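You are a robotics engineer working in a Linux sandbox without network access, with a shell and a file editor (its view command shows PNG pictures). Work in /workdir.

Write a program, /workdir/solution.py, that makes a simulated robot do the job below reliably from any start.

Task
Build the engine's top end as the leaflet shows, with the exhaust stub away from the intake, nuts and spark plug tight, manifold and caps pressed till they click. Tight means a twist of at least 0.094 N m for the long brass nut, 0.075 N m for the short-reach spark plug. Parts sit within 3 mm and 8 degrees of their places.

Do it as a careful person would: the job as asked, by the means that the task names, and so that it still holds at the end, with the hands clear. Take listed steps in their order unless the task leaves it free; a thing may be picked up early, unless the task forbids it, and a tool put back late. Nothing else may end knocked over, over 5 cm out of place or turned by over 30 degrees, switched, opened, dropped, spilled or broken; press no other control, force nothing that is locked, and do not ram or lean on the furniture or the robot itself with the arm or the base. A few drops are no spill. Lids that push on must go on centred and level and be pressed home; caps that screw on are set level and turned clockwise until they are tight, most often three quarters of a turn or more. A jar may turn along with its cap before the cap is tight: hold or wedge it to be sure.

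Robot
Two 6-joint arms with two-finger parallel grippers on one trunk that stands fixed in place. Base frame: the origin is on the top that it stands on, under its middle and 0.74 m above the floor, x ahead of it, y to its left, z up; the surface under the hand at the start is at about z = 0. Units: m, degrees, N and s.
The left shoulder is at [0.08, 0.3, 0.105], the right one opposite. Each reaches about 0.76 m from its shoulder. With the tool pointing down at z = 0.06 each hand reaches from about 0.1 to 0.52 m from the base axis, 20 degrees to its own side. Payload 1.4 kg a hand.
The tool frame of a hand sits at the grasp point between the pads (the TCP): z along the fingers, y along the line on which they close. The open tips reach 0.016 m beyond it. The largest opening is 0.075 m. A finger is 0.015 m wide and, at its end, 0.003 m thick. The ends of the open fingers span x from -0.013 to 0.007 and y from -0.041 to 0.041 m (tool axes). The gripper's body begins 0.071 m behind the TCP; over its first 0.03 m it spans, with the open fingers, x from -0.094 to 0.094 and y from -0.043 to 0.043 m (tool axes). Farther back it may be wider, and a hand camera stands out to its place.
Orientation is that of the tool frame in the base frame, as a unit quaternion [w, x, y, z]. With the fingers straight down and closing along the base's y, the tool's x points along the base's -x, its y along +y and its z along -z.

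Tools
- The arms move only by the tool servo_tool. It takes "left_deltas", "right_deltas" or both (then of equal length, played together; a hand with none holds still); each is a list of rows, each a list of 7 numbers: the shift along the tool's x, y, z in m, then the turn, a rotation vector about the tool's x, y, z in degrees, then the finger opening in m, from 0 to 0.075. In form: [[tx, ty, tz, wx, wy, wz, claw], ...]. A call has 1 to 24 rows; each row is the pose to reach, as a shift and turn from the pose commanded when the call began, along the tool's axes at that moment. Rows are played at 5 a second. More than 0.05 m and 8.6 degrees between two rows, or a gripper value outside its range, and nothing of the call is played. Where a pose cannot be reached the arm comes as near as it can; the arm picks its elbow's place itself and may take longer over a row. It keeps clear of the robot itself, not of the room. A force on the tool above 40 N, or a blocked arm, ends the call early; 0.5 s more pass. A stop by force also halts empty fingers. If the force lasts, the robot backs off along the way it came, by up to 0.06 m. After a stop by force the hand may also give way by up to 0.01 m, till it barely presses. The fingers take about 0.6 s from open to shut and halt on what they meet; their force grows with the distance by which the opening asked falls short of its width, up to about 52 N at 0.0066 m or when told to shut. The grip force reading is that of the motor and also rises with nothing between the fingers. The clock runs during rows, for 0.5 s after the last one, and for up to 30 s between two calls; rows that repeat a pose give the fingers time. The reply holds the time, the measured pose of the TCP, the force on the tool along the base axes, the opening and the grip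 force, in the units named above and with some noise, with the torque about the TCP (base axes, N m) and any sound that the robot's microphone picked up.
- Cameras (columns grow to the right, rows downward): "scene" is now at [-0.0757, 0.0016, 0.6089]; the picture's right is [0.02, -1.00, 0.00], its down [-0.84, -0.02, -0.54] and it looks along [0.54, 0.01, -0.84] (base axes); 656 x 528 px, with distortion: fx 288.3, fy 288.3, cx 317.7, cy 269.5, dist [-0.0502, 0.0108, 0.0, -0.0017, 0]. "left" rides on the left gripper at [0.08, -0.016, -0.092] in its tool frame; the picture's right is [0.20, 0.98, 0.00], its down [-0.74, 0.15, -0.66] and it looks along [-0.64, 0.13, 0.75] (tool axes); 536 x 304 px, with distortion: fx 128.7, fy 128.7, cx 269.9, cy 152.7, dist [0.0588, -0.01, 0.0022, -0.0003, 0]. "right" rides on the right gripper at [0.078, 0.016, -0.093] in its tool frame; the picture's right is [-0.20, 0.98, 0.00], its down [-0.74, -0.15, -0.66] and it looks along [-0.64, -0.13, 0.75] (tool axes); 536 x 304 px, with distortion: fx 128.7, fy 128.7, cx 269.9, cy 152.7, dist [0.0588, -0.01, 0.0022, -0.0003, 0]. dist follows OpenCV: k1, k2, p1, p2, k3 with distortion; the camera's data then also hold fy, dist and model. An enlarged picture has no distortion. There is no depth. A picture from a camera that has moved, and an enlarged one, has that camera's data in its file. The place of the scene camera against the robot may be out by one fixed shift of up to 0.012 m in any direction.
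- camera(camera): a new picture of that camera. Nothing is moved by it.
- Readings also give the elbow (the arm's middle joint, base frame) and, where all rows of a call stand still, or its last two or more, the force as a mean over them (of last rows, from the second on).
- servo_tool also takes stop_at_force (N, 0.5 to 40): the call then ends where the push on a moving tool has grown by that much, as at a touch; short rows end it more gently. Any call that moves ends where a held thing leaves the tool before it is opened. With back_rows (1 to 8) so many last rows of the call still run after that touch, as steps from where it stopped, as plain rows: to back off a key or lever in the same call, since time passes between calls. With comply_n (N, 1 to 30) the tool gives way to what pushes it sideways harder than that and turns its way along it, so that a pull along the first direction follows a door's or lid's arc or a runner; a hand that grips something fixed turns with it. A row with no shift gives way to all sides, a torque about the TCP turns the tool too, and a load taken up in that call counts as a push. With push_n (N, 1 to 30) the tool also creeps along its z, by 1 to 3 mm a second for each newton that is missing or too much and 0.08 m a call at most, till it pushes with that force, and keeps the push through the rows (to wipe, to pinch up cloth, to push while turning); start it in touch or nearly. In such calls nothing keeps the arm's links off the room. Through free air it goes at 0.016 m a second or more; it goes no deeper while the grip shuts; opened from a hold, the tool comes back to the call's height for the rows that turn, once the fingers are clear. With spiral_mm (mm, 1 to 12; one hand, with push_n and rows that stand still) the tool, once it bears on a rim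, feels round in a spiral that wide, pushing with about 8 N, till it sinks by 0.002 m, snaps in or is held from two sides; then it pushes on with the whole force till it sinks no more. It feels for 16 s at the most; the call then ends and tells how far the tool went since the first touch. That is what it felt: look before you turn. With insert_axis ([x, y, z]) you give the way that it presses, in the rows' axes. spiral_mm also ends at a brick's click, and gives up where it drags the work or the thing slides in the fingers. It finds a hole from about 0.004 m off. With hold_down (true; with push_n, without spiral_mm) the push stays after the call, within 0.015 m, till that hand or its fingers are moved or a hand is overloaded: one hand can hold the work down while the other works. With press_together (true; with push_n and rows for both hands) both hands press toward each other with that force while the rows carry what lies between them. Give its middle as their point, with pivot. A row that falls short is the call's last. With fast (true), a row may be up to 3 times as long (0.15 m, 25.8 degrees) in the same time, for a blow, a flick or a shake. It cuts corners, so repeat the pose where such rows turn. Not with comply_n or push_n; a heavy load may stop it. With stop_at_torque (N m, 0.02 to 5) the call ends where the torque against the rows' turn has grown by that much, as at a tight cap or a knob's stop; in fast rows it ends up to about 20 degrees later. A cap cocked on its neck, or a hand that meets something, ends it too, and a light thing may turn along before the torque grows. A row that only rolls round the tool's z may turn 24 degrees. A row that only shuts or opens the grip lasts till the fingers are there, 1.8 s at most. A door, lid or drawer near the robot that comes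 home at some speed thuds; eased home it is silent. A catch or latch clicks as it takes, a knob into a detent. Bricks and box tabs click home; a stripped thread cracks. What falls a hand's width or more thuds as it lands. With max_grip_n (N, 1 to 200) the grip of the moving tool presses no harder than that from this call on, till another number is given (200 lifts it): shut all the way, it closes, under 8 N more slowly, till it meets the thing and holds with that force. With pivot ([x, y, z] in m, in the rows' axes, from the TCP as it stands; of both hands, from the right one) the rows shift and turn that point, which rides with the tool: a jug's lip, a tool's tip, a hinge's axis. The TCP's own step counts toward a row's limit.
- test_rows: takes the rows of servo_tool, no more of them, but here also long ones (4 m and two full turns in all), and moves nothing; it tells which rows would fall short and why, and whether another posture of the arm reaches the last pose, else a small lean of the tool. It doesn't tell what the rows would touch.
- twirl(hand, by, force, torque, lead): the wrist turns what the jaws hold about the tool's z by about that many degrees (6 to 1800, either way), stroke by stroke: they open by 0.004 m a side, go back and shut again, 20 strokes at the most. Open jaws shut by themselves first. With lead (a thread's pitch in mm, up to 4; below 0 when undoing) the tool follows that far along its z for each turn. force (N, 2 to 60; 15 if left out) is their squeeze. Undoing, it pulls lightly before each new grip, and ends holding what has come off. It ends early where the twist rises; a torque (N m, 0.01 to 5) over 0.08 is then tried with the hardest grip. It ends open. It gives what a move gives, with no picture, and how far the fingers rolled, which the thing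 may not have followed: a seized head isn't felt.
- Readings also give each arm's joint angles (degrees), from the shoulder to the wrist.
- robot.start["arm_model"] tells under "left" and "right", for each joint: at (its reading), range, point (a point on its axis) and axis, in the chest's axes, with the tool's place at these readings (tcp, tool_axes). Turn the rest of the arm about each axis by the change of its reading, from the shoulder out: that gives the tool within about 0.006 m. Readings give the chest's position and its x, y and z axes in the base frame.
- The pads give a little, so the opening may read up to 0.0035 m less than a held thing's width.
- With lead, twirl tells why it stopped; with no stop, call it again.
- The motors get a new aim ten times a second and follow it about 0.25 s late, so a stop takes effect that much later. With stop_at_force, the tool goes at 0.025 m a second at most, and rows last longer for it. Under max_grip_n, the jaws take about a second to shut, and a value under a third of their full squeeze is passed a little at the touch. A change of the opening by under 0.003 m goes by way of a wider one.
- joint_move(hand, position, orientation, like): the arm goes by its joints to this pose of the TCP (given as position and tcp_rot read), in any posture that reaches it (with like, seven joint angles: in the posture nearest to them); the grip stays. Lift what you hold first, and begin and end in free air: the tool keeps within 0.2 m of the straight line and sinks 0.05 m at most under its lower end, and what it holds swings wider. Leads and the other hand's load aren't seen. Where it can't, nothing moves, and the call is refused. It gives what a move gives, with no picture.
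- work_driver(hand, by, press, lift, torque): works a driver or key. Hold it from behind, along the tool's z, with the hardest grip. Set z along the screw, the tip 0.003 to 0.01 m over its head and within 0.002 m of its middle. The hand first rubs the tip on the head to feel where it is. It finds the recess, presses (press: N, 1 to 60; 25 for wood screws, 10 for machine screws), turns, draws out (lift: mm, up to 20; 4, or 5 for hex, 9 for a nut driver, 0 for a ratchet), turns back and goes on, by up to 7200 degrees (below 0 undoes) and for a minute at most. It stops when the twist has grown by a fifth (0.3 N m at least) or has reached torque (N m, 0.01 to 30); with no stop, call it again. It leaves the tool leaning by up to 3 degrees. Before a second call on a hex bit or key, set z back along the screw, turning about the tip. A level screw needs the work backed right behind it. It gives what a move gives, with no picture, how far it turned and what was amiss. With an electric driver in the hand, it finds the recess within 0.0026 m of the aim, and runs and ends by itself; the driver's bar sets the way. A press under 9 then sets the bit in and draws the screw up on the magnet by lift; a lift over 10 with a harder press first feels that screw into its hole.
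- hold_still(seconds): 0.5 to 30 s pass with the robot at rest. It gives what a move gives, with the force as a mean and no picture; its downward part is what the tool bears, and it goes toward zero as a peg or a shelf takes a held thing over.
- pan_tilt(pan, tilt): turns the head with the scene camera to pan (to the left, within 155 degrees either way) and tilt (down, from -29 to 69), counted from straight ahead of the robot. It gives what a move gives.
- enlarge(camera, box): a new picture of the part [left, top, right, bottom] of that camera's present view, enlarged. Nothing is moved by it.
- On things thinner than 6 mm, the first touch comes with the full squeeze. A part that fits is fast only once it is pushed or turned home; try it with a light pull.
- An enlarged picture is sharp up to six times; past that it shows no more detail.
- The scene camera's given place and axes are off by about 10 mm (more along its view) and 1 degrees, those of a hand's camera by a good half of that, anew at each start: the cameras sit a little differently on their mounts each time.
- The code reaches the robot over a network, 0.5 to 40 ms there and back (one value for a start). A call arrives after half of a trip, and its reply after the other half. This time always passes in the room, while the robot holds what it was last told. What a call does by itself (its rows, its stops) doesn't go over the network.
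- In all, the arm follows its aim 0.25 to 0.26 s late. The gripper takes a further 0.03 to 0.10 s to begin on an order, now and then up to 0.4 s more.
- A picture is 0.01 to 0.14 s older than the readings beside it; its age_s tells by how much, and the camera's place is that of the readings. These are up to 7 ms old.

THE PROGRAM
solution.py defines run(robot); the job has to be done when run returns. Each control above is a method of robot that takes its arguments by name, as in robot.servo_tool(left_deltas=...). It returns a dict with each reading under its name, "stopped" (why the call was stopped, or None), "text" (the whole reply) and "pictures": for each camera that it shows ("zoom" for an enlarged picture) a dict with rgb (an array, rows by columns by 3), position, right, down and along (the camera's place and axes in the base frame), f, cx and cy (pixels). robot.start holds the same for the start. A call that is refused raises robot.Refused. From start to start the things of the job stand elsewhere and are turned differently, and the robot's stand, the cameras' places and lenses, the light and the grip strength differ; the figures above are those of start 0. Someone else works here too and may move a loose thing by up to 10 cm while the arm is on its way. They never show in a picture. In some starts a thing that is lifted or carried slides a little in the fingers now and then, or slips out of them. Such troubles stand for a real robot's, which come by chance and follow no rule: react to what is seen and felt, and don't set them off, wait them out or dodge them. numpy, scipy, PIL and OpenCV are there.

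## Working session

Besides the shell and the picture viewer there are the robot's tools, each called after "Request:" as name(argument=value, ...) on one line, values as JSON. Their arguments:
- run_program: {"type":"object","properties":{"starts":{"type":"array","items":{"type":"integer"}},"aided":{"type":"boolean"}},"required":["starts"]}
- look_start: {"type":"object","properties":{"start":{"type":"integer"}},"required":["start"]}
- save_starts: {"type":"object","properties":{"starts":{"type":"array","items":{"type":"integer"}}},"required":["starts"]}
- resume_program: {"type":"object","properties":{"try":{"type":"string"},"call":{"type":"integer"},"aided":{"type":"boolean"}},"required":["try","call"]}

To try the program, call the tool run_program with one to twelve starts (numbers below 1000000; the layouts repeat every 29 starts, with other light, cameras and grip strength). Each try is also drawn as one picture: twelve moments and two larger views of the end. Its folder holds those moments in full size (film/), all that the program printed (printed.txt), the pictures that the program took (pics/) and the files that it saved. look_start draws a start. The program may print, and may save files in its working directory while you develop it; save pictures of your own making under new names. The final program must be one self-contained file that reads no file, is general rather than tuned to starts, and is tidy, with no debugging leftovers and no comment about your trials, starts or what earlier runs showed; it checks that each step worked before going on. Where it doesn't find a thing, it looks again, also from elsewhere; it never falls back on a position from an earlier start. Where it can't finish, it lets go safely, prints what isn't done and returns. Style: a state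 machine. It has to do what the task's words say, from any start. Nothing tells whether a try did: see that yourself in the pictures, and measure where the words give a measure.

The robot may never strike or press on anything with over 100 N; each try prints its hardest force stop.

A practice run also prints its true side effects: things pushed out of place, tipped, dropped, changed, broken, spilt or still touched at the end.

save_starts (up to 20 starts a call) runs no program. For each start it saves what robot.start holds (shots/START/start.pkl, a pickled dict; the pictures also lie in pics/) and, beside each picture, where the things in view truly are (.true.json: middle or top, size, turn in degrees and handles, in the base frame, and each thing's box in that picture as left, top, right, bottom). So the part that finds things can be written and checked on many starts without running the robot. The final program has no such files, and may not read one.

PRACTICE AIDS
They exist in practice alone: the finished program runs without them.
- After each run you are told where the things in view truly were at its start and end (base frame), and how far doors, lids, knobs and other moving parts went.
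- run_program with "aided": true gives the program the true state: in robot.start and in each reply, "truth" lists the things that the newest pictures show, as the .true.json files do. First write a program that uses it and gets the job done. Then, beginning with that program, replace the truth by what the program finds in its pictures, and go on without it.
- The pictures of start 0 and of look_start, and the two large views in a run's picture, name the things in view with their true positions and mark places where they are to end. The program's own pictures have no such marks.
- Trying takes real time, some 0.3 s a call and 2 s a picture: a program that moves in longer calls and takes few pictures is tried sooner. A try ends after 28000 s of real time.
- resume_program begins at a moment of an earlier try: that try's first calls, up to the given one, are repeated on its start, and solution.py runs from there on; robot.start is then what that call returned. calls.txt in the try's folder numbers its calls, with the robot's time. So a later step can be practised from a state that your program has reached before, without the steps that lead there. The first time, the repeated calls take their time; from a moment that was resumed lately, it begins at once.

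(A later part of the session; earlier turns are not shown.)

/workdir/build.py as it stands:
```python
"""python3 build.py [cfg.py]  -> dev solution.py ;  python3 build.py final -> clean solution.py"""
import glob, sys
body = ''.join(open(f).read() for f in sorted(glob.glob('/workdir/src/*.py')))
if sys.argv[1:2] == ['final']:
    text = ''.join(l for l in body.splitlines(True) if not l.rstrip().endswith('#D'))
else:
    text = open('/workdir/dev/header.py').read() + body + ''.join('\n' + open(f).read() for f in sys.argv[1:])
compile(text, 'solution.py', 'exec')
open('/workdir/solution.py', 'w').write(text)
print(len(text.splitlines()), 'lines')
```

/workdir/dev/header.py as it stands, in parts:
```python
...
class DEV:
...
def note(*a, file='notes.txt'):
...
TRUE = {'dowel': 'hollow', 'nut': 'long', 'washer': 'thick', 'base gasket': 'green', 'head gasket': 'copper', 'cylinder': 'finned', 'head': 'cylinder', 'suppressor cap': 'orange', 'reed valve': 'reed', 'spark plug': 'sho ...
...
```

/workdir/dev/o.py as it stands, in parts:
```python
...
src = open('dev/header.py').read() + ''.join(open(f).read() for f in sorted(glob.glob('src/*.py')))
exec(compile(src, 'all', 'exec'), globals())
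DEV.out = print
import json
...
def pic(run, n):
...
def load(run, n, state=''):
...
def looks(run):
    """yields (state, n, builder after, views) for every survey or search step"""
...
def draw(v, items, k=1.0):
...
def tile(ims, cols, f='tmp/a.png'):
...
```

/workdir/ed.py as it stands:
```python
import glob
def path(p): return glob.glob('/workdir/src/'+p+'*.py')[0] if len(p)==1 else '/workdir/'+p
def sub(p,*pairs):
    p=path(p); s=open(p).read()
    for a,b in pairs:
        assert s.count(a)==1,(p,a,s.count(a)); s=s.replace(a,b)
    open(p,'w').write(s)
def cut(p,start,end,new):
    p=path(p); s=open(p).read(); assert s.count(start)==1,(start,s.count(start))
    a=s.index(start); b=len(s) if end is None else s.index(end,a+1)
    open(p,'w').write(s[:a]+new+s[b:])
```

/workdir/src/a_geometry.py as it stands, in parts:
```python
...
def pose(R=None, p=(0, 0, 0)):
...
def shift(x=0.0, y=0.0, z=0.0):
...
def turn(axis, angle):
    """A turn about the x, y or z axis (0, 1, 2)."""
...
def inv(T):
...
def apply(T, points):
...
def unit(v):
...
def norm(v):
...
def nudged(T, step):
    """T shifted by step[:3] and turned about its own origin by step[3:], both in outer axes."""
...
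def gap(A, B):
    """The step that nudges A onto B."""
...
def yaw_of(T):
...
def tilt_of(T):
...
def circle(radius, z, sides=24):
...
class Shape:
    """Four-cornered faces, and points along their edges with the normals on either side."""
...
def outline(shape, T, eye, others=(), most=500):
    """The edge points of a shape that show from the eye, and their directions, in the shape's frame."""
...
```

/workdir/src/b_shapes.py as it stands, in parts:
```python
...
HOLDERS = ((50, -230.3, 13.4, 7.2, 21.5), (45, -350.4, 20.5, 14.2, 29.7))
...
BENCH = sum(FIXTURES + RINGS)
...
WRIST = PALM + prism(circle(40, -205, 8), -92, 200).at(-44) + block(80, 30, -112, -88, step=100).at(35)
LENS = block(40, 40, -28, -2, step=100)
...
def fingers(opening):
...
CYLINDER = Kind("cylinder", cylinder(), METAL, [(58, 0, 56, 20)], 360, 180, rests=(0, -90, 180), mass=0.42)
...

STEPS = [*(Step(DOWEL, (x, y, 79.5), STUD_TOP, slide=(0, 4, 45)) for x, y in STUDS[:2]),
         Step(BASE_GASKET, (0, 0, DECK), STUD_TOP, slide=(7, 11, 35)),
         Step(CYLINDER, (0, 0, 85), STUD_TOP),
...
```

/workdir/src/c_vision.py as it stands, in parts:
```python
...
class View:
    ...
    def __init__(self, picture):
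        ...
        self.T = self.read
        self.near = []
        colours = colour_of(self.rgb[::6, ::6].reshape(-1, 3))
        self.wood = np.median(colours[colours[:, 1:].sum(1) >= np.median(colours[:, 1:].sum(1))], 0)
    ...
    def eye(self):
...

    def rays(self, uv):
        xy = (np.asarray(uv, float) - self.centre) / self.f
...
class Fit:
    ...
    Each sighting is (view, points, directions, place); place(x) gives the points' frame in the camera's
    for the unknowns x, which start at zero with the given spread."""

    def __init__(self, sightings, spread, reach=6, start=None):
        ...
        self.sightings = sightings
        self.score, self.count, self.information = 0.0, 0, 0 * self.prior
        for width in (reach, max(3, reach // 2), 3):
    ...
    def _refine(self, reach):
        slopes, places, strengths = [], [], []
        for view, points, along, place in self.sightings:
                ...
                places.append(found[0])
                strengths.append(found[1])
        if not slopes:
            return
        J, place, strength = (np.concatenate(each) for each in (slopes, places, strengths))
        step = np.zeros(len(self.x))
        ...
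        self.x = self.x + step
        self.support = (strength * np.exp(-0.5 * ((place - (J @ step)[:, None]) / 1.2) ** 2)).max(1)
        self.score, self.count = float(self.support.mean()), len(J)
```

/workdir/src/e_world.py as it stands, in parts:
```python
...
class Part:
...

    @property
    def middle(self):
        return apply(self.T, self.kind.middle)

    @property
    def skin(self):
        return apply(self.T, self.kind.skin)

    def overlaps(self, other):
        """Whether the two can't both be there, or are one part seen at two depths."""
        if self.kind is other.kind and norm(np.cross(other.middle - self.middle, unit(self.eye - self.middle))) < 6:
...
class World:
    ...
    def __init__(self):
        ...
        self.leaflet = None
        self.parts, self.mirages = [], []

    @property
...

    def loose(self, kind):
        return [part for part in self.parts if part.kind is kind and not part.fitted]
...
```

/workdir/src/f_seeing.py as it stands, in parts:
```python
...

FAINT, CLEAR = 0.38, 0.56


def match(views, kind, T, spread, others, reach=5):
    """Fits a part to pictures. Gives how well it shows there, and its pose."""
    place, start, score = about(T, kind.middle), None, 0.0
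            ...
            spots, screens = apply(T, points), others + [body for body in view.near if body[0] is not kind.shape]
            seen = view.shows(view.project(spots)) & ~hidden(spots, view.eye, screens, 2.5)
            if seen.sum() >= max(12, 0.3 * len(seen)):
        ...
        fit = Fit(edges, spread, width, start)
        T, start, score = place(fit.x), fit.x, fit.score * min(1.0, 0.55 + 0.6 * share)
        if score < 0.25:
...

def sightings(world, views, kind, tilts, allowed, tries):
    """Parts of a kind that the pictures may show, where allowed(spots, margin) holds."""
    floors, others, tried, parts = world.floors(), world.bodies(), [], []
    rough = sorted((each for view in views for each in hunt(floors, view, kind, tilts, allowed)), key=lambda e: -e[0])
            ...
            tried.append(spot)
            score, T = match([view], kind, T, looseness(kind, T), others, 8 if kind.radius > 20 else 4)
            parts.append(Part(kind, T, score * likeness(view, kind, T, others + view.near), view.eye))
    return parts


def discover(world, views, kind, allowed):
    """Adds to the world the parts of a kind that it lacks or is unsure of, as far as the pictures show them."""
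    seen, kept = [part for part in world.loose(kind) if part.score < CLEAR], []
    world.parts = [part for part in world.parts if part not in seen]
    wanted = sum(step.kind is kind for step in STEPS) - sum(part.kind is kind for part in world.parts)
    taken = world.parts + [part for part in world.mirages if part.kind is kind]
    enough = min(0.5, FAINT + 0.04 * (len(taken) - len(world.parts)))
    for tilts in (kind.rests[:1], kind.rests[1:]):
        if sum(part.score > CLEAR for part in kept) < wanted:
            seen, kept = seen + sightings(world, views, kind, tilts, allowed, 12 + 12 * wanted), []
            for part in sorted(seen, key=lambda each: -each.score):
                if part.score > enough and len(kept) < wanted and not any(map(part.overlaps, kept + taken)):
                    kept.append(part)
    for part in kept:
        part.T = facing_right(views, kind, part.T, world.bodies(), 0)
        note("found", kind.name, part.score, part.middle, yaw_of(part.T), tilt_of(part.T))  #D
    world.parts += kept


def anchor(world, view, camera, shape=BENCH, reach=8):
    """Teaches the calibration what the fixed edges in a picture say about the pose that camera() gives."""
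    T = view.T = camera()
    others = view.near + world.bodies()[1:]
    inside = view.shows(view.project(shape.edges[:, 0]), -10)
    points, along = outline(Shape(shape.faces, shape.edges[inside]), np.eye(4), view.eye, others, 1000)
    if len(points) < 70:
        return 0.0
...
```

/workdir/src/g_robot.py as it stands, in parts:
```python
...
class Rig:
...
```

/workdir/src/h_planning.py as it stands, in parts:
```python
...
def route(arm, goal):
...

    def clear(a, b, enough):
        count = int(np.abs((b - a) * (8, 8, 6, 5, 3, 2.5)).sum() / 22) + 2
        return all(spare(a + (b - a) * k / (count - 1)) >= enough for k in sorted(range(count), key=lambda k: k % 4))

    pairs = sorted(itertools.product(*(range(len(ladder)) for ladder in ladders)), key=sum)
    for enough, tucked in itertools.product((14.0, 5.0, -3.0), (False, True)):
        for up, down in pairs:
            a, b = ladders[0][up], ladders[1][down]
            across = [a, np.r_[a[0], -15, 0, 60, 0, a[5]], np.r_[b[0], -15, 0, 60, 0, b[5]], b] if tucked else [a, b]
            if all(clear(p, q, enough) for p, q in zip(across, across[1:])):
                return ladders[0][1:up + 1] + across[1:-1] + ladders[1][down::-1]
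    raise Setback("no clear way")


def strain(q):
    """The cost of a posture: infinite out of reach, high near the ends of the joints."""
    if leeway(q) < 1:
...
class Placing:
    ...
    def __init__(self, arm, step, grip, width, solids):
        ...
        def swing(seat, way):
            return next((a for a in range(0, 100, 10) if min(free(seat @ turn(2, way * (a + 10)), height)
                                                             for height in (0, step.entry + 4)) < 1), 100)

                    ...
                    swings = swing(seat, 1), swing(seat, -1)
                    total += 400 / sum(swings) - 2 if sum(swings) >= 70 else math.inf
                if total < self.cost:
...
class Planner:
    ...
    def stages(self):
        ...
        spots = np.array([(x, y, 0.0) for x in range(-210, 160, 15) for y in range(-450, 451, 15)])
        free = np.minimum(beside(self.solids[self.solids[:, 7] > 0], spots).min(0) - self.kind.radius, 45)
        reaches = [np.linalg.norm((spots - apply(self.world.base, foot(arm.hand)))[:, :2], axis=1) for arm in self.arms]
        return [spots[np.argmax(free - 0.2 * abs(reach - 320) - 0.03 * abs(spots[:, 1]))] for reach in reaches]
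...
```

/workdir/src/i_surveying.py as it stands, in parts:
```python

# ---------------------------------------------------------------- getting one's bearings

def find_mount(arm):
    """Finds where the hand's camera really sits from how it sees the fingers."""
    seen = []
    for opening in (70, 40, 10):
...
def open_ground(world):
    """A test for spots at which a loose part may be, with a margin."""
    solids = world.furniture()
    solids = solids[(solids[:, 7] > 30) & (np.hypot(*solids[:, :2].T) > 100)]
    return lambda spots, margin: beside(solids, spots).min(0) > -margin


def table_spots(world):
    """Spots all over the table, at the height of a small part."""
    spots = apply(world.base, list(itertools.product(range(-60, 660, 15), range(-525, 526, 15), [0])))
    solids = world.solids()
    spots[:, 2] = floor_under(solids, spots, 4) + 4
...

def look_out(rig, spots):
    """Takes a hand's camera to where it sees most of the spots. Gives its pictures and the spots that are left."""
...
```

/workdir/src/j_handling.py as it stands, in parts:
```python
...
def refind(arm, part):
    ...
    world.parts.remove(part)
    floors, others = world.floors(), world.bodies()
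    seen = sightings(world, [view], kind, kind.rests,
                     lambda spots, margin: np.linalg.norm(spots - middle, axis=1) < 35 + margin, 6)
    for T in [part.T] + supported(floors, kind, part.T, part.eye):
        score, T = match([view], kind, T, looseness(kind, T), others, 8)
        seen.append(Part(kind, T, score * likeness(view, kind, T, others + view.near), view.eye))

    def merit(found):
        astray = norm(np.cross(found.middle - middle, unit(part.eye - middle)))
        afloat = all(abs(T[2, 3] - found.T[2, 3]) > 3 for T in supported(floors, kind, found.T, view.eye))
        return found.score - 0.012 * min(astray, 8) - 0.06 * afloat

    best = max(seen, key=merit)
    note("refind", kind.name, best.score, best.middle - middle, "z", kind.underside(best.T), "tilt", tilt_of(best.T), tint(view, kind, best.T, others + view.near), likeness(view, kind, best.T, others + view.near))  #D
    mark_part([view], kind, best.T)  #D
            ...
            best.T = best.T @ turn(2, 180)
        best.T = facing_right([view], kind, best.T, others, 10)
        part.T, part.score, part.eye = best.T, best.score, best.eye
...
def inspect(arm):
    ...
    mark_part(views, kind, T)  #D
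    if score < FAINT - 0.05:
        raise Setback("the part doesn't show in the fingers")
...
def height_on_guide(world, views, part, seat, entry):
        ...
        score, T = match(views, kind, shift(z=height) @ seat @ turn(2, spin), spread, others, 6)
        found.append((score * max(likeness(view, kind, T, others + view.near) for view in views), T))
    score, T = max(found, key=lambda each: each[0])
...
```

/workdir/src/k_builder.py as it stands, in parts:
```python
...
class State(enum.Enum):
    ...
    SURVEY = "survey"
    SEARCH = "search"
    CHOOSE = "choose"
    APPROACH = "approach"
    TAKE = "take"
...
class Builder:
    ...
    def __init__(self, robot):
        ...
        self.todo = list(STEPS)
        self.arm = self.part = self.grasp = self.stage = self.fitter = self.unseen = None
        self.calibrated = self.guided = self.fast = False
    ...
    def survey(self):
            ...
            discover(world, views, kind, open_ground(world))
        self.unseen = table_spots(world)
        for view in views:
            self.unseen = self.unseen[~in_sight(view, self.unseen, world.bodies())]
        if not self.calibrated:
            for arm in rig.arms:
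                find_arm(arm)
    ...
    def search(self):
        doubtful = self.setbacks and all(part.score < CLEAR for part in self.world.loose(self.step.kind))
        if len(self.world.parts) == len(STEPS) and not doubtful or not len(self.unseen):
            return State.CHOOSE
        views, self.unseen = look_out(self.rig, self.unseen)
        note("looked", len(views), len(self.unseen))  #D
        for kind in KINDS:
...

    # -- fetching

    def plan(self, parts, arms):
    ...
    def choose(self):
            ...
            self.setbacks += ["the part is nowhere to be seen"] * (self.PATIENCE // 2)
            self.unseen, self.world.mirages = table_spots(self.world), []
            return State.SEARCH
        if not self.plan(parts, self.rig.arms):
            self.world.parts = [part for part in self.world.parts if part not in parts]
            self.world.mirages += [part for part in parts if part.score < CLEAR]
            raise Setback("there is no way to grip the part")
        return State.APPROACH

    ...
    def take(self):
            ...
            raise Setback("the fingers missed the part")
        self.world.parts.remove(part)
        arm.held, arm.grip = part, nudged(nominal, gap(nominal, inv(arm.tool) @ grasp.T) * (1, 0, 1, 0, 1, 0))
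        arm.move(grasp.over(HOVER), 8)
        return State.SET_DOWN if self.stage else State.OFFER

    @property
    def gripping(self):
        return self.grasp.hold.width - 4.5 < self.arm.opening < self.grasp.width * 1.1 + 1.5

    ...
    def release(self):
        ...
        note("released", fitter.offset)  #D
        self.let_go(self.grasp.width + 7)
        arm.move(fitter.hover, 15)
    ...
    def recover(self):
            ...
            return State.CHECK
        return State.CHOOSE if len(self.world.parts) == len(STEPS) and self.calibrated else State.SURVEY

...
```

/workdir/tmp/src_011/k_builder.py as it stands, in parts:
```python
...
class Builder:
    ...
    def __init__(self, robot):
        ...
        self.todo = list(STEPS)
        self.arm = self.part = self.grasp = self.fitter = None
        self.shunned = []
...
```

```bash
cd /workdir && cat > tmp/e.py <<'E'
from ed import *
sub('b',('slide=(0, 4, 45)','slide=(0, 3, 45)'))
sub('h',('''range(0, 100, 10) if min(free(seat @ turn(2, way * (a + 10)), height)
                                                             for height in (0, step.entry + 4)) < 1), 100)''',
'''range(0, 90, 6) if min(free(seat @ turn(2, way * (a + 6)), height)
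                                                           for height in (0, step.entry + 4)) < 1), 90)'''),
('sum(swings) >= 70','sum(swings) >= 72'))
cut('h','    def clear(a, b, enough):','def strain','''    def clear(a, b, enough):
        count = int(np.abs((b - a) * (8, 8, 6, 5, 3, 2.5)).sum() / 22) + 2
        return all(spare(a + (b - a) * k / (count - 1)) >= enough for k in sorted(range(count), key=lambda k: k % 4))

    pairs = sorted(itertools.product(*(range(len(ladder)) for ladder in ladders)), key=sum)
    tucks = (None, (-15, 0, 60, 0), (-35, 20, 85, 0), (-20, -55, 10, 0))
    for enough, tuck in itertools.product((14.0, 5.0, min(-3.0, spare(arm.aim) - 1)), tucks):
        for up, down in pairs:
            a, b = ladders[0][up], ladders[1][down]
            across = [a, np.r_[a[0], tuck, a[5]], np.r_[b[0], tuck, b[5]], b] if tuck else [a, b]
            if all(clear(p, q, enough) for p, q in zip(across, across[1:])):
                return ladders[0][1:up + 1] + across[1:-1] + ladders[1][down::-1]
    raise Setback("no clear way")


''')
sub('h',('''        free = np.minimum(beside(self.solids[self.solids[:, 7] > 0], spots).min(0) - self.kind.radius, 45)
''','''        taken = np.r_[self.solids[self.solids[:, 7] > 0], self.world.blind]
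        free = np.minimum(beside(taken, spots).min(0) - self.kind.radius, 45)
'''))
sub('e',('''        self.parts, self.mirages = [], []
''','''        self.parts, self.mirages, self.unseen = [], [], np.zeros((0, 3))
'''),('''    def loose(self, kind):''','''    @property
    def complete(self):
        return len(self.parts) == len(STEPS)

    @property
    def blind(self):
        """Solids for the spots that no picture has shown."""
        return np.c_[self.unseen[:, :2], np.tile([1, 0, 0, 0, 8, 0], (len(self.unseen), 1))]

    def loose(self, kind):'''))
sub('f',('''def match(views, kind, T, spread, others, reach=5):
    """Fits a part to pictures. Gives how well it shows there, and its pose."""''','''def match(views, kind, T, spread, others, reach=5, trust=0.55):
    """Fits a part to pictures. Gives how well it shows there, with that much trust in what is hidden, and its pose."""'''),
('min(1.0, 0.55 + 0.6 * share)','min(1.0, trust + (1 - trust) * share / 0.75)'),
('''def sightings(world''','''def at_rest(world, view, kind, T, reach, trust):
    """The part that a picture shows near a pose. Its score is less where its colour is wrong or it couldn't lie so."""
    others = world.bodies()
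    score, T = match([view], kind, T, looseness(kind, T), others, reach, trust)
    if score > FAINT:
        score *= likeness(view, kind, T, others + view.near)
        score -= 0.035 * min(max(unrest(world.solids(), kind, T) - 1.2, 0), 4)
    return Part(kind, T, score, view.eye)


def sightings(world'''),
('''    floors, others, tried, parts = world.floors(), world.bodies(), [], []''','''    floors, tried, parts = world.floors(), [], []'''),
('''            score, T = match([view], kind, T, looseness(kind, T), others, 8 if kind.radius > 20 else 4)
            parts.append(Part(kind, T, score * likeness(view, kind, T, others + view.near), view.eye))
''','''            parts.append(at_rest(world, view, kind, T, 8 if kind.radius > 20 else 4, 0.1))
'''))
sub('j',('''    floors, others = world.floors(), world.bodies()
    seen = sightings(world, [view], kind, kind.rests,
                     lambda spots, margin: np.linalg.norm(spots - middle, axis=1) < 35 + margin, 6)
    for T in [part.T] + supported(floors, kind, part.T, part.eye):
        score, T = match([view], kind, T, looseness(kind, T), others, 8)
        seen.append(Part(kind, T, score * likeness(view, kind, T, others + view.near), view.eye))

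    def merit(found):
        astray = norm(np.cross(found.middle - middle, unit(part.eye - middle)))
        afloat = all(abs(T[2, 3] - found.T[2, 3]) > 3 for T in supported(floors, kind, found.T, view.eye))
        return found.score - 0.012 * min(astray, 8) - 0.06 * afloat

    best = max(seen, key=merit)
''','''    seen = [at_rest(world, view, kind, T, 8, 0.55) for T in [part.T] + supported(world.floors(), kind, part.T, part.eye)]
    for tilt in kind.rests:
        seen += sightings(world, [view], kind, [tilt],
                          lambda spots, margin: np.linalg.norm(spots - middle, axis=1) < 35 + margin, 4)
    sight = unit(part.eye - middle)
    best = max(seen, key=lambda found: found.score - 0.012 * min(norm(np.cross(found.middle - middle, sight)), 8))
'''),(''', tint(view, kind, best.T, others + view.near), likeness(view, kind, best.T, others + view.near))  #D''',''', "unrest", unrest(world.solids(), kind, best.T))  #D'''),
('facing_right([view], kind, best.T, others, 10)','facing_right([view], kind, best.T, world.bodies(), 10)'))
sub('i',('''    solids = world.furniture()
    solids = solids[(solids[:, 7] > 30) & (np.hypot(*solids[:, :2].T) > 100)]
    return lambda spots, margin: beside(solids, spots).min(0) > -margin
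''','''    solids, ground = world.furniture(), np.array([solid(apply(world.base, GROUND))])
    solids = solids[(solids[:, 7] > 30) & (np.hypot(*solids[:, :2].T) > 100)]
    return lambda spots, margin: (beside(solids, spots).min(0) > -margin) & (beside(ground, spots)[0] < 30 + margin)
'''),
('''    spots = apply(world.base, list(itertools.product(range(-60, 660, 15), range(-525, 526, 15), [0])))
''','''    spots = np.r_[apply(world.base, GROUND), np.array(HOLDERS)[:, :3]]
'''),
('''# ---------------------------------------------------------------- getting one's bearings
''','''# ---------------------------------------------------------------- getting one's bearings

GROUND = np.array(list(itertools.product(range(-60, 660, 15), range(-525, 526, 15), [0.0])))

'''))
cut('i','def look_out(rig, spots):',None,'''def vantages(rig, spots, farthest=340):
    """Arms and readings at which the hand's camera sees some of the spots, and which; those that see most come first."""
    world = rig.world
    solids, bodies, found = world.solids(), world.bodies() + rig.stands(), []
    for arm, swing, reach, roll in itertools.product(rig.arms, range(-125, 126, 25), (190, 320, 450), (0, -55, 55, -110, 110)):
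        x, y, _ = apply(world.base, foot(arm.hand) + reach * turn(2, swing)[:3, 0])
        q = arm.reading(facing(arm, np.array([x, y, 0]), 0, 125, 8, roll))
        if leeway(q) > 2 and room(arm, q, solids, 20) > 16:
            lens, tool = copy.copy(rig.lenses[arm.hand]), arm.frames(q)[-1]
            lens.T, lens.near = tool @ arm.mount, [(fingers(0), tool)]
            worth = 1.6 - np.linalg.norm(spots - lens.eye, axis=1) / farthest
            if worth @ in_sight(lens, spots, [], farthest) > 0.7 * max((each[0] for each in found), default=0):
                seen = in_sight(lens, spots, bodies, farthest)
                found.append((worth @ seen, arm, q, seen))
    return [each[1:] for each in sorted(found, key=lambda each: -each[0]) if each[0] > 0]


def look_out(rig):
    """Takes a hand's camera to where it shows much that hasn't been seen. Gives its pictures."""
    world, views = rig.world, []
    for arm, q, seen in vantages(rig, world.unseen)[:4]:
        try:
            arm.other.park()
            arm.travel(q, claw=0)
        except Setback:
            continue
        wanted, world.unseen = world.unseen[seen], world.unseen[~seen]
        while len(wanted):
            ways = unit(wanted - arm.camera_pose()[:3, 3])
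            middle = (ways @ ways.T > 0.93).sum(1).argmax()
            views.append(arm.look(wanted[middle], 300))
            anchor(world, views[-1], arm.camera_pose)
            wanted = wanted[~in_sight(views[-1], wanted, []) & (ways @ ways[middle] < 0.99)]
        return views
    world.unseen = world.unseen[:0]
    return views
''')
sub('k',('self.fitter = self.unseen = None','self.fitter = None'),
('''        self.unseen = table_spots(world)
        for view in views:
            self.unseen = self.unseen[~in_sight(view, self.unseen, world.bodies())]''','''        world.unseen = table_spots(world)
        for view in views:
            world.unseen = world.unseen[~in_sight(view, world.unseen, world.bodies())]'''),
('''        if len(self.world.parts) == len(STEPS) and not doubtful or not len(self.unseen):''','''        if self.world.complete and not doubtful or not len(self.world.unseen):'''),
('''        views, self.unseen = look_out(self.rig, self.unseen)
        note("looked", len(views), len(self.unseen))  #D''','''        views = look_out(self.rig)
        note("looked", len(views), len(self.world.unseen))  #D'''),
('self.unseen, self.world.mirages = table_spots','self.world.unseen, self.world.mirages = table_spots'),
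('''            self.world.mirages += [part for part in parts if part.score < CLEAR]
            raise Setback("there is no way to grip the part")''','''            self.world.mirages += [part for part in parts if part.score < CLEAR and part.eye[2] < 400]
            self.world.unseen = np.r_[self.world.unseen, [part.middle for part in parts] * 300]
            self.setbacks.append("there is no way to grip the part")
            return State.SEARCH'''),
('len(self.world.parts) == len(STEPS) and self.calibrated','self.world.complete and self.calibrated'),
('''        return self.grasp.hold.width - 4.5 < self.arm.opening < self.grasp.width * 1.1 + 1.5''',
'''        width = self.grasp.hold.width
        return width - 4.5 < self.arm.opening < width * (1.18 if self.part.kind.period == 60 else 1.02) + 0.5'''),
('''        self.world.parts.remove(part)
        arm.held, arm.grip = part, nudged(nominal, gap(nominal, inv(arm.tool) @ grasp.T) * (1, 0, 1, 0, 1, 0))
        arm.move(grasp.over(HOVER), 8)
        return''','''        self.world.parts.remove(part)
        arm.held, arm.grip = part, nudged(nominal, gap(nominal, inv(arm.tool) @ grasp.T) * (1, 0, 1, 0, 1, 0))
        if arm.move(shift(z=16) @ grasp.tool, 8)[2] > 12.5:
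            arm.move(grasp.tool)
            self.let_go(grasp.opening)
            raise Setback("what the fingers hold doesn't come up")
        arm.move(grasp.over(HOVER), 12)
        return'''),
('self.let_go(self.grasp.width + 7)','self.let_go(fitter.placing.opening)'))
E
PYTHONPATH=. python3 tmp/e.py; cat dev/s1.py | head -30; cat dev/d2.py | head -30
```

```text
import sys; sys.path.insert(0,'/workdir/dev')
from du import *
src('abcd')
for bx,by in ((261,-45),(311,5),(261,106),(311,106)):
  for hand in SIDE:
    out=[]
    for lean in (-10,-15,-20,-25,-30,-40,20,30):
        ok=[az for az in range(-180,180,5) if leeway(joints(hand,shift(bx,by,193)@turn(2,az+(180 if lean>0 else 0)-SIDE[hand]*50)@turn(1,lean)@DOWN@shift(z=-10.5)))>3]
        out.append('%d:%d'%(lean,5*len(ok)))
    print(bx,by,hand,*out)
# startup vision on the old full pictures
exec(open('/workdir/dev/header.py').read())
from du import *
src('abcdef'); DEV.out=print
CAL=pickle.load(open('sc.pkl','rb'))
ims=[]
for s in (0,1,2,3,4,6,8,9,10,12,16,17):
    n=[n for n,e in pics((6,s)) if e['tag']==('full',)][0]
    v=View(load((6,s),n)); W=World(); C=W.calibration
    cam=lambda: W.base@C.head(v.read)
    spots=np.array([(x,y,8) for x in range(100,560,4) for y in range(-320,320,4)],float)
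    uv=v.project(spots); ok=v.shows(uv); spots,uv=spots[ok],uv[ok].round().astype(int)
    t=v.tones[uv[:,1],uv[:,0]]; b=t[:,2]-t[:,0]; 
    thr=np.median(b)+0.72*(np.percentile(b,99.5)-np.median(b))
    blue=spots[b>thr]; blue=blue[np.linalg.norm(blue-np.median(blue,0),axis=1)<150]
    C.x[:2]=np.percentile(blue[:,0],2)+60,np.percentile(blue[:,1],98)-68
    print(s,len(blue),C.x[:2],CAL[s][0][:2,3],yaw_of(CAL[s][0]))
    locate(W,v,cam)
    base=W.base; F=sum(FOOTING).moved(base)
    locate(W,v,lambda: base@C.head(v.read),F)
    print(C.x[:10],np.sqrt(np.diag(C.P))[:4])
    v.T=cam()
    K=Kind('leaflet',LEAFLET,METAL,[])
    best=[]
    for yaw in range(-12,13,3):
      for y in (-60,0,60):
        T=shift(215,y)@turn(2,yaw); p,a=outline(LEAFLET,T,v.eye)
        sc,m=peak(v.slide(*v.trace(inv(v.T)@T,p,a),25)); best.append((sc,yaw,y,m))
    print(sorted(best,key=lambda e:-e[0])[:3])
    ims.append(draw(v,[v.project(outline(BENCH+sum(FOOTING).moved(W.base),np.eye(4),v.eye,most=2000)[0])],1))
```

```bash
cd /workdir && cat > tmp/e.py <<'E'
from ed import *
cut('i','def look_out(rig):',None,'''def look_out(rig, spots):
    """Takes a hand's camera to where it shows many of the spots. Gives its pictures and the spots that are left."""
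    for arm, q, seen in vantages(rig, spots)[:4]:
        try:
            arm.other.park()
            arm.travel(q, claw=0)
        except Setback:
            continue
        wanted, views = spots[seen], []
        while len(wanted):
            ways = unit(wanted - arm.camera_pose()[:3, 3])
            middle = (ways @ ways.T > 0.93).sum(1).argmax()
            views.append(arm.look(wanted[middle], 300))
            anchor(rig.world, views[-1], arm.camera_pose)
            wanted = wanted[~in_sight(views[-1], wanted, []) & (ways @ ways[middle] < 0.99)]
        return views, spots[~seen]
    return [], spots[:0]
''')
sub('k',('views = look_out(self.rig)','views, self.world.unseen = look_out(self.rig, self.world.unseen)'),
('''    SEARCH = "search"
''','''    SEARCH = "search"
    PEER = "peer"
'''))
cut('k','''            self.world.parts = [part for part in self.world.parts if part not in parts]''','        return State.APPROACH','''            self.setbacks.append("there is no way to grip the part")
            return State.PEER
''')
sub('k',('''    # -- fetching
''','''    def peer(self):
        """Looks from close by at a part that seems to be beyond gripping."""
        world = self.world
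        part = max(world.loose(self.step.kind), key=lambda each: each.eye[2])
        world.parts.remove(part)
        if part.eye[2] < 400:
            world.mirages.append(part)
        discover(world, look_out(self.rig, part.middle[None])[0], part.kind, open_ground(world))
        return State.SEARCH

    # -- fetching
'''))
E
PYTHONPATH=. python3 tmp/e.py
cat > dev/sv.py <<'E'
"""replays surveys and searches: python3 dev/sv.py 013_0 ..."""
exec(open('/workdir/dev/o.py').read())
def truths(n):
    out=[]
    for f in glob.glob('shots/%d/pics/*.true.json'%(n%29)):
        d=json.load(open(f)); out+=d if isinstance(d,list) else d['things']
    return out
ims=[]
for run in sys.argv[1:]:
    DEV.out=lambda s:None; parts=[]; t0=time.time(); tr=truths(int(run.split('_')[1])); src={}; first=True
    for s,n,b,vs in looks(run):
        if s=='SURVEY' and not first or any(p.fitted for p in b.world.parts): break
        first=False; W=b.world; W.parts=parts; W.mirages=[]
        for kind in KINDS: discover(W,vs,kind,open_ground(W))
        parts=W.parts
        for p in parts: src.setdefault(id(p),(p,s,vs))
    line=[]
    for p in parts:
        ts=[(norm(apply(W.base,1000*np.array(t['centre']))-p.middle),t['tilt']) for t in tr if t['name'].startswith(TRUE[p.kind.name])]
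        d,tilt=min(ts,default=(999,0)); tl=tilt_of(p.T); bad=d>(10 if p.kind is CYLINDER else 4) or min(abs(tl-tilt),abs(180-tl-tilt))>8
        if bad and (d<30 or p.score<0.6) or p.score<0.5:
            line.append('%s %.2f d%.0f t%.0f/%.0f u%.1f %s'%(p.kind.name,p.score,d,tl,tilt,unrest(W.solids(but=p),p.kind,p.T),src[id(p)][1][:3]))
            v=min(src[id(p)][2],key=lambda v:norm(v.project(p.middle)-(v.width/2,v.height/2))); im=draw(v,[(p.kind.shape,p.T,(0,255,0))],2)
            ims.append(cv2.getRectSubPix(im,(200,200),tuple(map(float,2*v.project(p.middle)))))
    miss=collections.Counter(s.kind.name for s in STEPS)-collections.Counter(p.kind.name for p in parts)
    print(run,'%.0fs'%(time.time()-t0),'missing',dict(miss),'|',' ; '.join(line))
if ims: tile(ims,min(6,len(ims)))
E
python3 dev/sv.py 013_0 013_1 013_2 013_3 013_6 013_8 013_9 013_12
```

```text
013_0 23s missing {'nut': 1} | washer 0.57 d6 t0/27 u1.3 SUR
013_1 14s missing {'spark plug': 1} | 
013_2 16s missing {} | head 0.54 d211 t90/0 u1.0 SUR ; washer 0.60 d5 t0/27 u1.2 SUR
013_3 30s missing {'cylinder': 1} | head 0.43 d234 t90/0 u1.3 SUR ; nut 0.38 d224 t0/0 u0.0 SUR ; washer 0.59 d131 t0/0 u0.0 SUR ; washer 0.59 d173 t0/0 u0.0 SUR
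013_6 17s missing {} | manifold 0.59 d999 t0/0 u0.0 SUR
013_8 14s missing {'nut': 1} | 
013_9 17s missing {} | spark plug 0.49 d13 t0/4 u0.1 SUR ; washer 0.61 d5 t0/27 u1.1 SUR ; dowel 0.51 d149 t91/0 u0.2 SUR
013_12 19s missing {'nut': 1} | 
```

View /workdir/tmp/a.png

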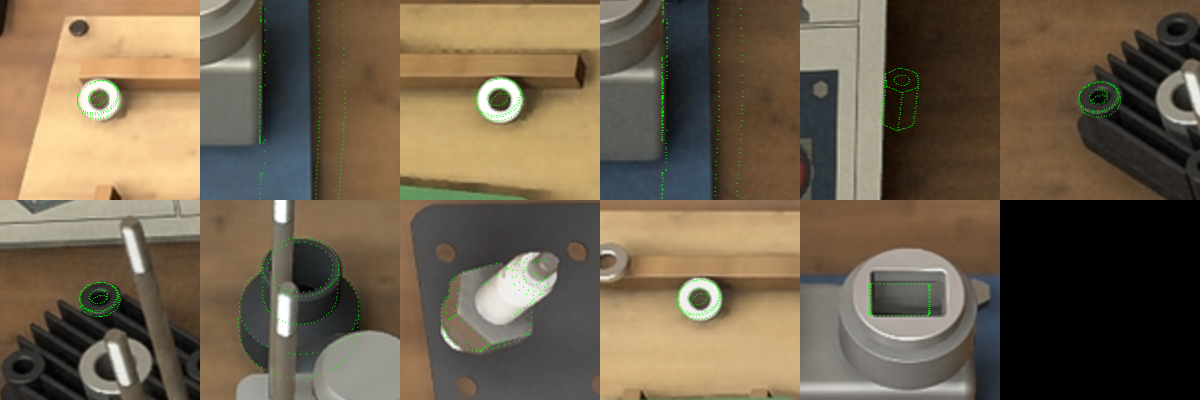

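```bash
cd /workdir && cat > tmp/e.py <<'E'
from ed import *
sub('c',('''        self.near = []
''','''        self.near, self.explained = [], None
'''),
('''        slopes, places, strengths = [], [], []''','''        slopes, places, strengths, normals = [], [], [], []'''),
('''                strengths.append(found[1])
''','''                strengths.append(found[1])
                normals.append(normal @ (1, 1j))
'''),
('''        J, place, strength = (np.concatenate(each) for each in (slopes, places, strengths))''','''        J, place, strength, normal = (np.concatenate(each) for each in (slopes, places, strengths, normals))'''),
('''        self.support = (strength * np.exp(-0.5 * ((place - (J @ step)[:, None]) / 1.2) ** 2)).max(1)
        self.score, self.count = float(self.support.mean()), len(J)''','''        support = (strength * np.exp(-0.5 * ((place - (J @ step)[:, None]) / 1.2) ** 2)).max(1)
        variety = 1 - abs(support @ normal ** 2) / (support.sum() + 1e-9)
        self.score, self.count, self.variety = float(support.mean()), len(J), variety'''),
('self.score, self.count, self.information = 0.0, 0, 0 * self.prior','self.score, self.count, self.variety, self.information = 0.0, 0, 0.0, 0 * self.prior'),
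('''    for the unknowns x, which start at zero with the given spread."""''','''    for the unknowns x, which start at zero with the given spread. The score tells how well the edges show,
    the variety how far they are from all running one way."""'''),
('''    def rays(self, uv):''','''    def explain(self, points, along):
        """Notes that the edges through these points belong to something known."""
        self.explained = np.zeros((self.height, self.width), np.uint8)
        ends = np.stack([self.project(points + k * along) for k in (-2, 2)], 1)
        cv2.polylines(self.explained, list(ends.round().astype(np.int32)), False, 1, 2)

    def tells_of(self, points):
        """Which points are in the picture and not on an edge that is explained already."""
        uv = self.project(points)
        seen = self.shows(uv)
        if self.explained is not None:
            u, v = uv[seen].round().astype(int).T
            seen[seen] = self.explained[v, u] == 0
        return seen

    def rays(self, uv):'''))
sub('f',('seen = view.shows(view.project(spots)) & ~hidden','seen = view.tells_of(spots) & ~hidden'),
('''        T, start, score = place(fit.x), fit.x, fit.score * min(1.0, trust + (1 - trust) * share / 0.75)''',
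'''        T, start = place(fit.x), fit.x
        score = fit.score * min(1.0, trust + (1 - trust) * share / 0.75) * min(1.0, 0.4 + 3 * fit.variety)'''),
('8 if kind.radius > 20 else 4, 0.1))','*((8, 0.55) if kind.radius > 20 else (4, 0.25))))'),
('''    floors, tried, parts = world.floors(), [], []
''','''    floors, tried, parts = world.floors(), [], []
    for view in views:
        if view.explained is None:
            view.explain(*edges_in(view, BENCH, view.near, 3000))
'''),
('''    others = view.near + world.bodies()[1:]
    inside = view.shows(view.project(shape.edges[:, 0]), -10)
    points, along = outline(Shape(shape.faces, shape.edges[inside]), np.eye(4), view.eye, others, 1000)
''','''    points, along = edges_in(view, shape, view.near + world.bodies()[1:], 1000)
'''),
('''def match(views''','''def edges_in(view, shape, others, most):
    """The edge points of a fixed shape that a picture shows, and their directions."""
    inside = view.shows(view.project(shape.edges[:, 0]), -10)
    return outline(Shape(shape.faces, shape.edges[inside]), np.eye(4), view.eye, others, most)


def match(views'''))
cut('f','def discover(','def anchor(','''def discover(world, views, kind, allowed):
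    """Adds to the world the parts of a kind that it lacks or is unsure of, as far as the pictures show them.
    A part that shows clearly takes the place of smaller ones that were seen in it."""
    seen, kept = [part for part in world.loose(kind) if part.score < CLEAR], []
    world.parts = [part for part in world.parts if part not in seen]
    wanted = sum(step.kind is kind for step in STEPS) - sum(part.kind is kind for part in world.parts)
    mirages = [part for part in world.mirages if part.kind is kind]
    firm = [part for part in world.parts if part.fitted or part.kind.radius > 0.6 * kind.radius]
    for tilts in (kind.rests[:1], kind.rests[1:]):
        if sum(part.score > CLEAR + 0.1 for part in kept) < wanted:
            seen, kept = seen + sightings(world, views, kind, tilts, allowed, 12 + 12 * wanted), []
            for part in sorted(seen, key=lambda each: -each.score):
                rivals = kept + mirages + (firm if part.score > CLEAR else world.parts)
                if (part.score > min(0.5, FAINT + 0.04 * len(mirages)) and len(kept) < wanted
                        and not any(map(part.overlaps, rivals))):
                    kept.append(part)
    for part in kept:
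        part.T = facing_right(views, kind, part.T, world.bodies(), 0)
        note("found", kind.name, part.score, part.middle, yaw_of(part.T), tilt_of(part.T))  #D
    world.parts = [part for part in world.parts if not any(each.overlaps(part) for each in kept)] + kept


''')
E
PYTHONPATH=. python3 tmp/e.py; sed -i 's/^DEV.out = print/DEV.out = print; View.explained = None; World.unseen = np.zeros((0, 3))/' dev/o.py; (python3 dev/sv.py 013_0 013_1 013_8 013_12 012_3 012_2 > tmp/o1.txt &  python3 dev/sv.py  013_2 013_3 013_6 013_9 012_9 012_0; wait; cat tmp/o1.txt)
```

```text
013_2 22s missing {'head': 1} | 
013_3 35s missing {'cylinder': 1} | head 0.42 d1 t0/0 u0.1 SUR ; nut 0.38 d224 t0/0 u0.0 SUR ; washer 0.59 d173 t0/0 u0.0 SUR
013_6 24s missing {} | 
013_9 22s missing {} | spark plug 0.49 d13 t0/4 u0.1 SUR ; dowel 0.43 d162 t91/0 u1.1 SUR
012_9 69s missing {} | spark plug 0.51 d24 t0/4 u0.2 SEA ; dowel 0.55 d334 t88/0 u0.3 SEA
012_0 61s missing {} | 
013_0 32s missing {'nut': 1} | 
013_1 25s missing {'spark plug': 1} | 
013_8 18s missing {'nut': 1} | 
013_12 23s missing {'nut': 1} | 
012_3 46s missing {'cylinder': 1} | washer 0.58 d173 t0/0 u0.0 SUR ; head 0.43 d1 t0/0 u0.0 SUR ; nut 0.41 d223 t0/0 u0.0 SUR
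012_2 29s missing {} | head 0.41 d4 t0/0 u0.1 SUR
```

```bash
cd /workdir && cat > tmp/e.py <<'E'
from ed import *
sub('j',('''        found.append((score * max(likeness(view, kind, T, others + view.near) for view in views), T))''',
'''        score *= max(likeness(view, kind, T, others + view.near) for view in views)
        found.append((score - 0.04 * max(0.0, norm(gap(seat, T)[:2]) - 1.2), T))'''))
sub('k',('''        doubtful = self.setbacks and all(part.score < CLEAR for part in self.world.loose(self.step.kind))
        if self.world.complete and not doubtful or not len(self.world.unseen):''','''        if self.world.complete and not self.world.doubts or not len(self.world.unseen):'''),
('''        if not self.calibrated:
''','''        world.unseen = np.array([*world.unseen, *world.doubts])
        if not self.calibrated:
'''))
sub('e',('''    @property
    def blind(self):''','''    @property
    def doubts(self):
        return [part.middle for part in self.parts if part.score < CLEAR and not part.fitted]

    @property
    def blind(self):'''))
E
PYTHONPATH=. python3 tmp/e.py; cat >> dev/o.py <<'E'
def last_views(run, n, state, k):
    """the builder saved at call n and its last k pictures"""
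    run = run if 'start' in run else run.replace('_', '_start')
    calls = {int(l.split()[0]): l.split()[-1] for l in open('runs/%s/calls.txt' % run)}
    pics = sorted(int(os.path.basename(f).split('_')[0]) for f in glob.glob('runs/%s/pics/*zoom.png' % run))
    num = dict(zip([m for m in calls if calls[m] == 'enlarge'][::-1], pics[::-1]))
    b = load(run, n, state); vs = [pic(run, num[m]) for m in sorted(m for m in num if m <= n)[-k:]]
    for v in vs:
        if v.width > 600: v.T = b.rig.head_pose(); v.near = b.rig.stands() + [x for a in b.rig.arms for x in a.bodies()]
        else:
            a = min(b.rig.arms, key=lambda a: norm((b.world.base @ v.read - a.camera_pose())[:3, 3]))
            v.T = a.camera_pose(); v.wood = b.rig.lenses[a.hand].wood; v.near = b.rig.stands() + a.other.bodies() + [x for x in a.bodies() if x[0] not in (WRIST, LENS)]
    return b, vs
E
cat > tmp/t.py <<'E'
exec(open('/workdir/dev/o.py').read())
b,vs=last_views('013_12',263,'ALIGN',3); a=b.arm; T=a.tool@a.grip
for i in range(2): s,T=match(vs,PLUG,T,[1,1,1,1,1,5],b.world.bodies())
print(s,[match([v],PLUG,T,[.1]*6,b.world.bodies())[0] for v in vs],T[:3,3])
ims=[]
for v in vs:
    im=cv2.resize(v.rgb[:,:,::-1],None,fx=2,fy=2); p=apply(T,outline(PLUG.shape,T,v.eye,[x for x in v.near if x[0] is not PLUG.shape])[0])
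    for u,w in v.project(p)*2+.5: cv2.circle(im,(int(u),int(w)),1,(0,255,0),-1)
    ims.append(cv2.getRectSubPix(im,(330,520),tuple(map(float,2*v.project(apply(T,PLUG.middle))))))
tile(ims,3)
E
python3 tmp/t.py
```

```text
0.43497431058381597 [np.float64(0.4092920025940795), np.float64(0.4686600449560969), 0.4001157398777513] [  1.6  -2.  173.4]
```

View /workdir/tmp/a.png

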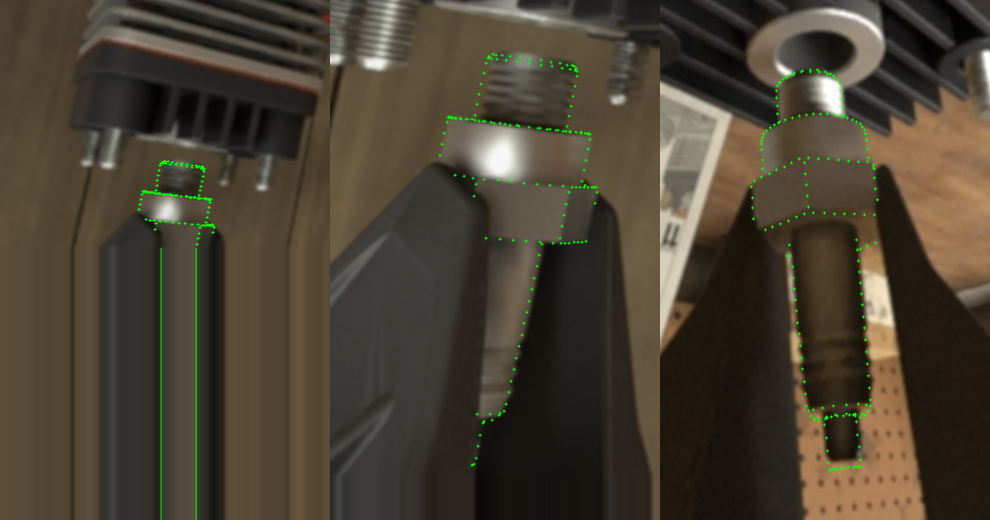

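```bash
cd /workdir && cat > tmp/e.py <<'E'
from ed import *
sub('f',('FAINT, CLEAR = 0.38, 0.56','TRACE, FAINT, CLEAR = 0.29, 0.38, 0.56'))
sub('j',('if score < FAINT - 0.05:','if score < TRACE:'))
sub('k',('if score < FAINT - 0.05:','if score < TRACE:'))
E
PYTHONPATH=. python3 tmp/e.py; cat > dev/cfg.py <<'E'
def run(robot):
    b = Builder(robot); DEV.limit = 2000; S = STEPS
    b.todo = {0: S[:11] + S[14:], 3: S[16:] + S[:11], 4: S[16:] + S[:7] + [S[10]], 10: S[16:] + S[:6] + S[14:16], 16: S[:6] + S[14:]}.get(DEV.start, S[:7] + [S[10]] + S[14:])
    try:
        b.work(State.WAKE)
    except Exception: note(traceback.format_exc()); print(traceback.format_exc()[-200:])
E
python3 build.py dev/cfg.py; python3 dev/names.py; cat > sm.sh <<'E'
#!/bin/bash
# one line per try of a run: times of fitted parts and setbacks
for d in /workdir/runs/$1_start*; do echo -n "${d##*start}: "; grep -E "FITTED|SETBACK|Error|== (REGRIP|SET_DOWN|PEER|SURVEY|FINISH)|crack|thud|pop" $d/notes.txt | sed -E 's/^([0-9]+) ([0-9]+)s FITTED (\w).*/\3\2/; s/^([0-9]+) [0-9]+s SETBACK (the )?(.{0,34}).*/[\1 \3]/; s/^([0-9]+) [0-9]+s == (\w+).*/<\1 \2>/; s/^([0-9]+) .*(crack|thud|pop).*/{\1 \2}/' | cut -c1-70 | tail -n +2 | tr '\n' ' '; tail -1 $d/log.txt | grep -o "wall.*"; done
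E
chmod +x sm.sh
```

```text
2458 lines
undefined set()
unused ['__add__', '__init__', '__radd__', 'align', 'approach', 'check', 'choose', 'extra', 'finish', 'io', 'marks', 'offer', 'peer', 'persistent_id', 'persistent_load', 'regrip', 'restore', 'screw', 'survey', 'tag', 'take', 'wake', 'wrap']
```

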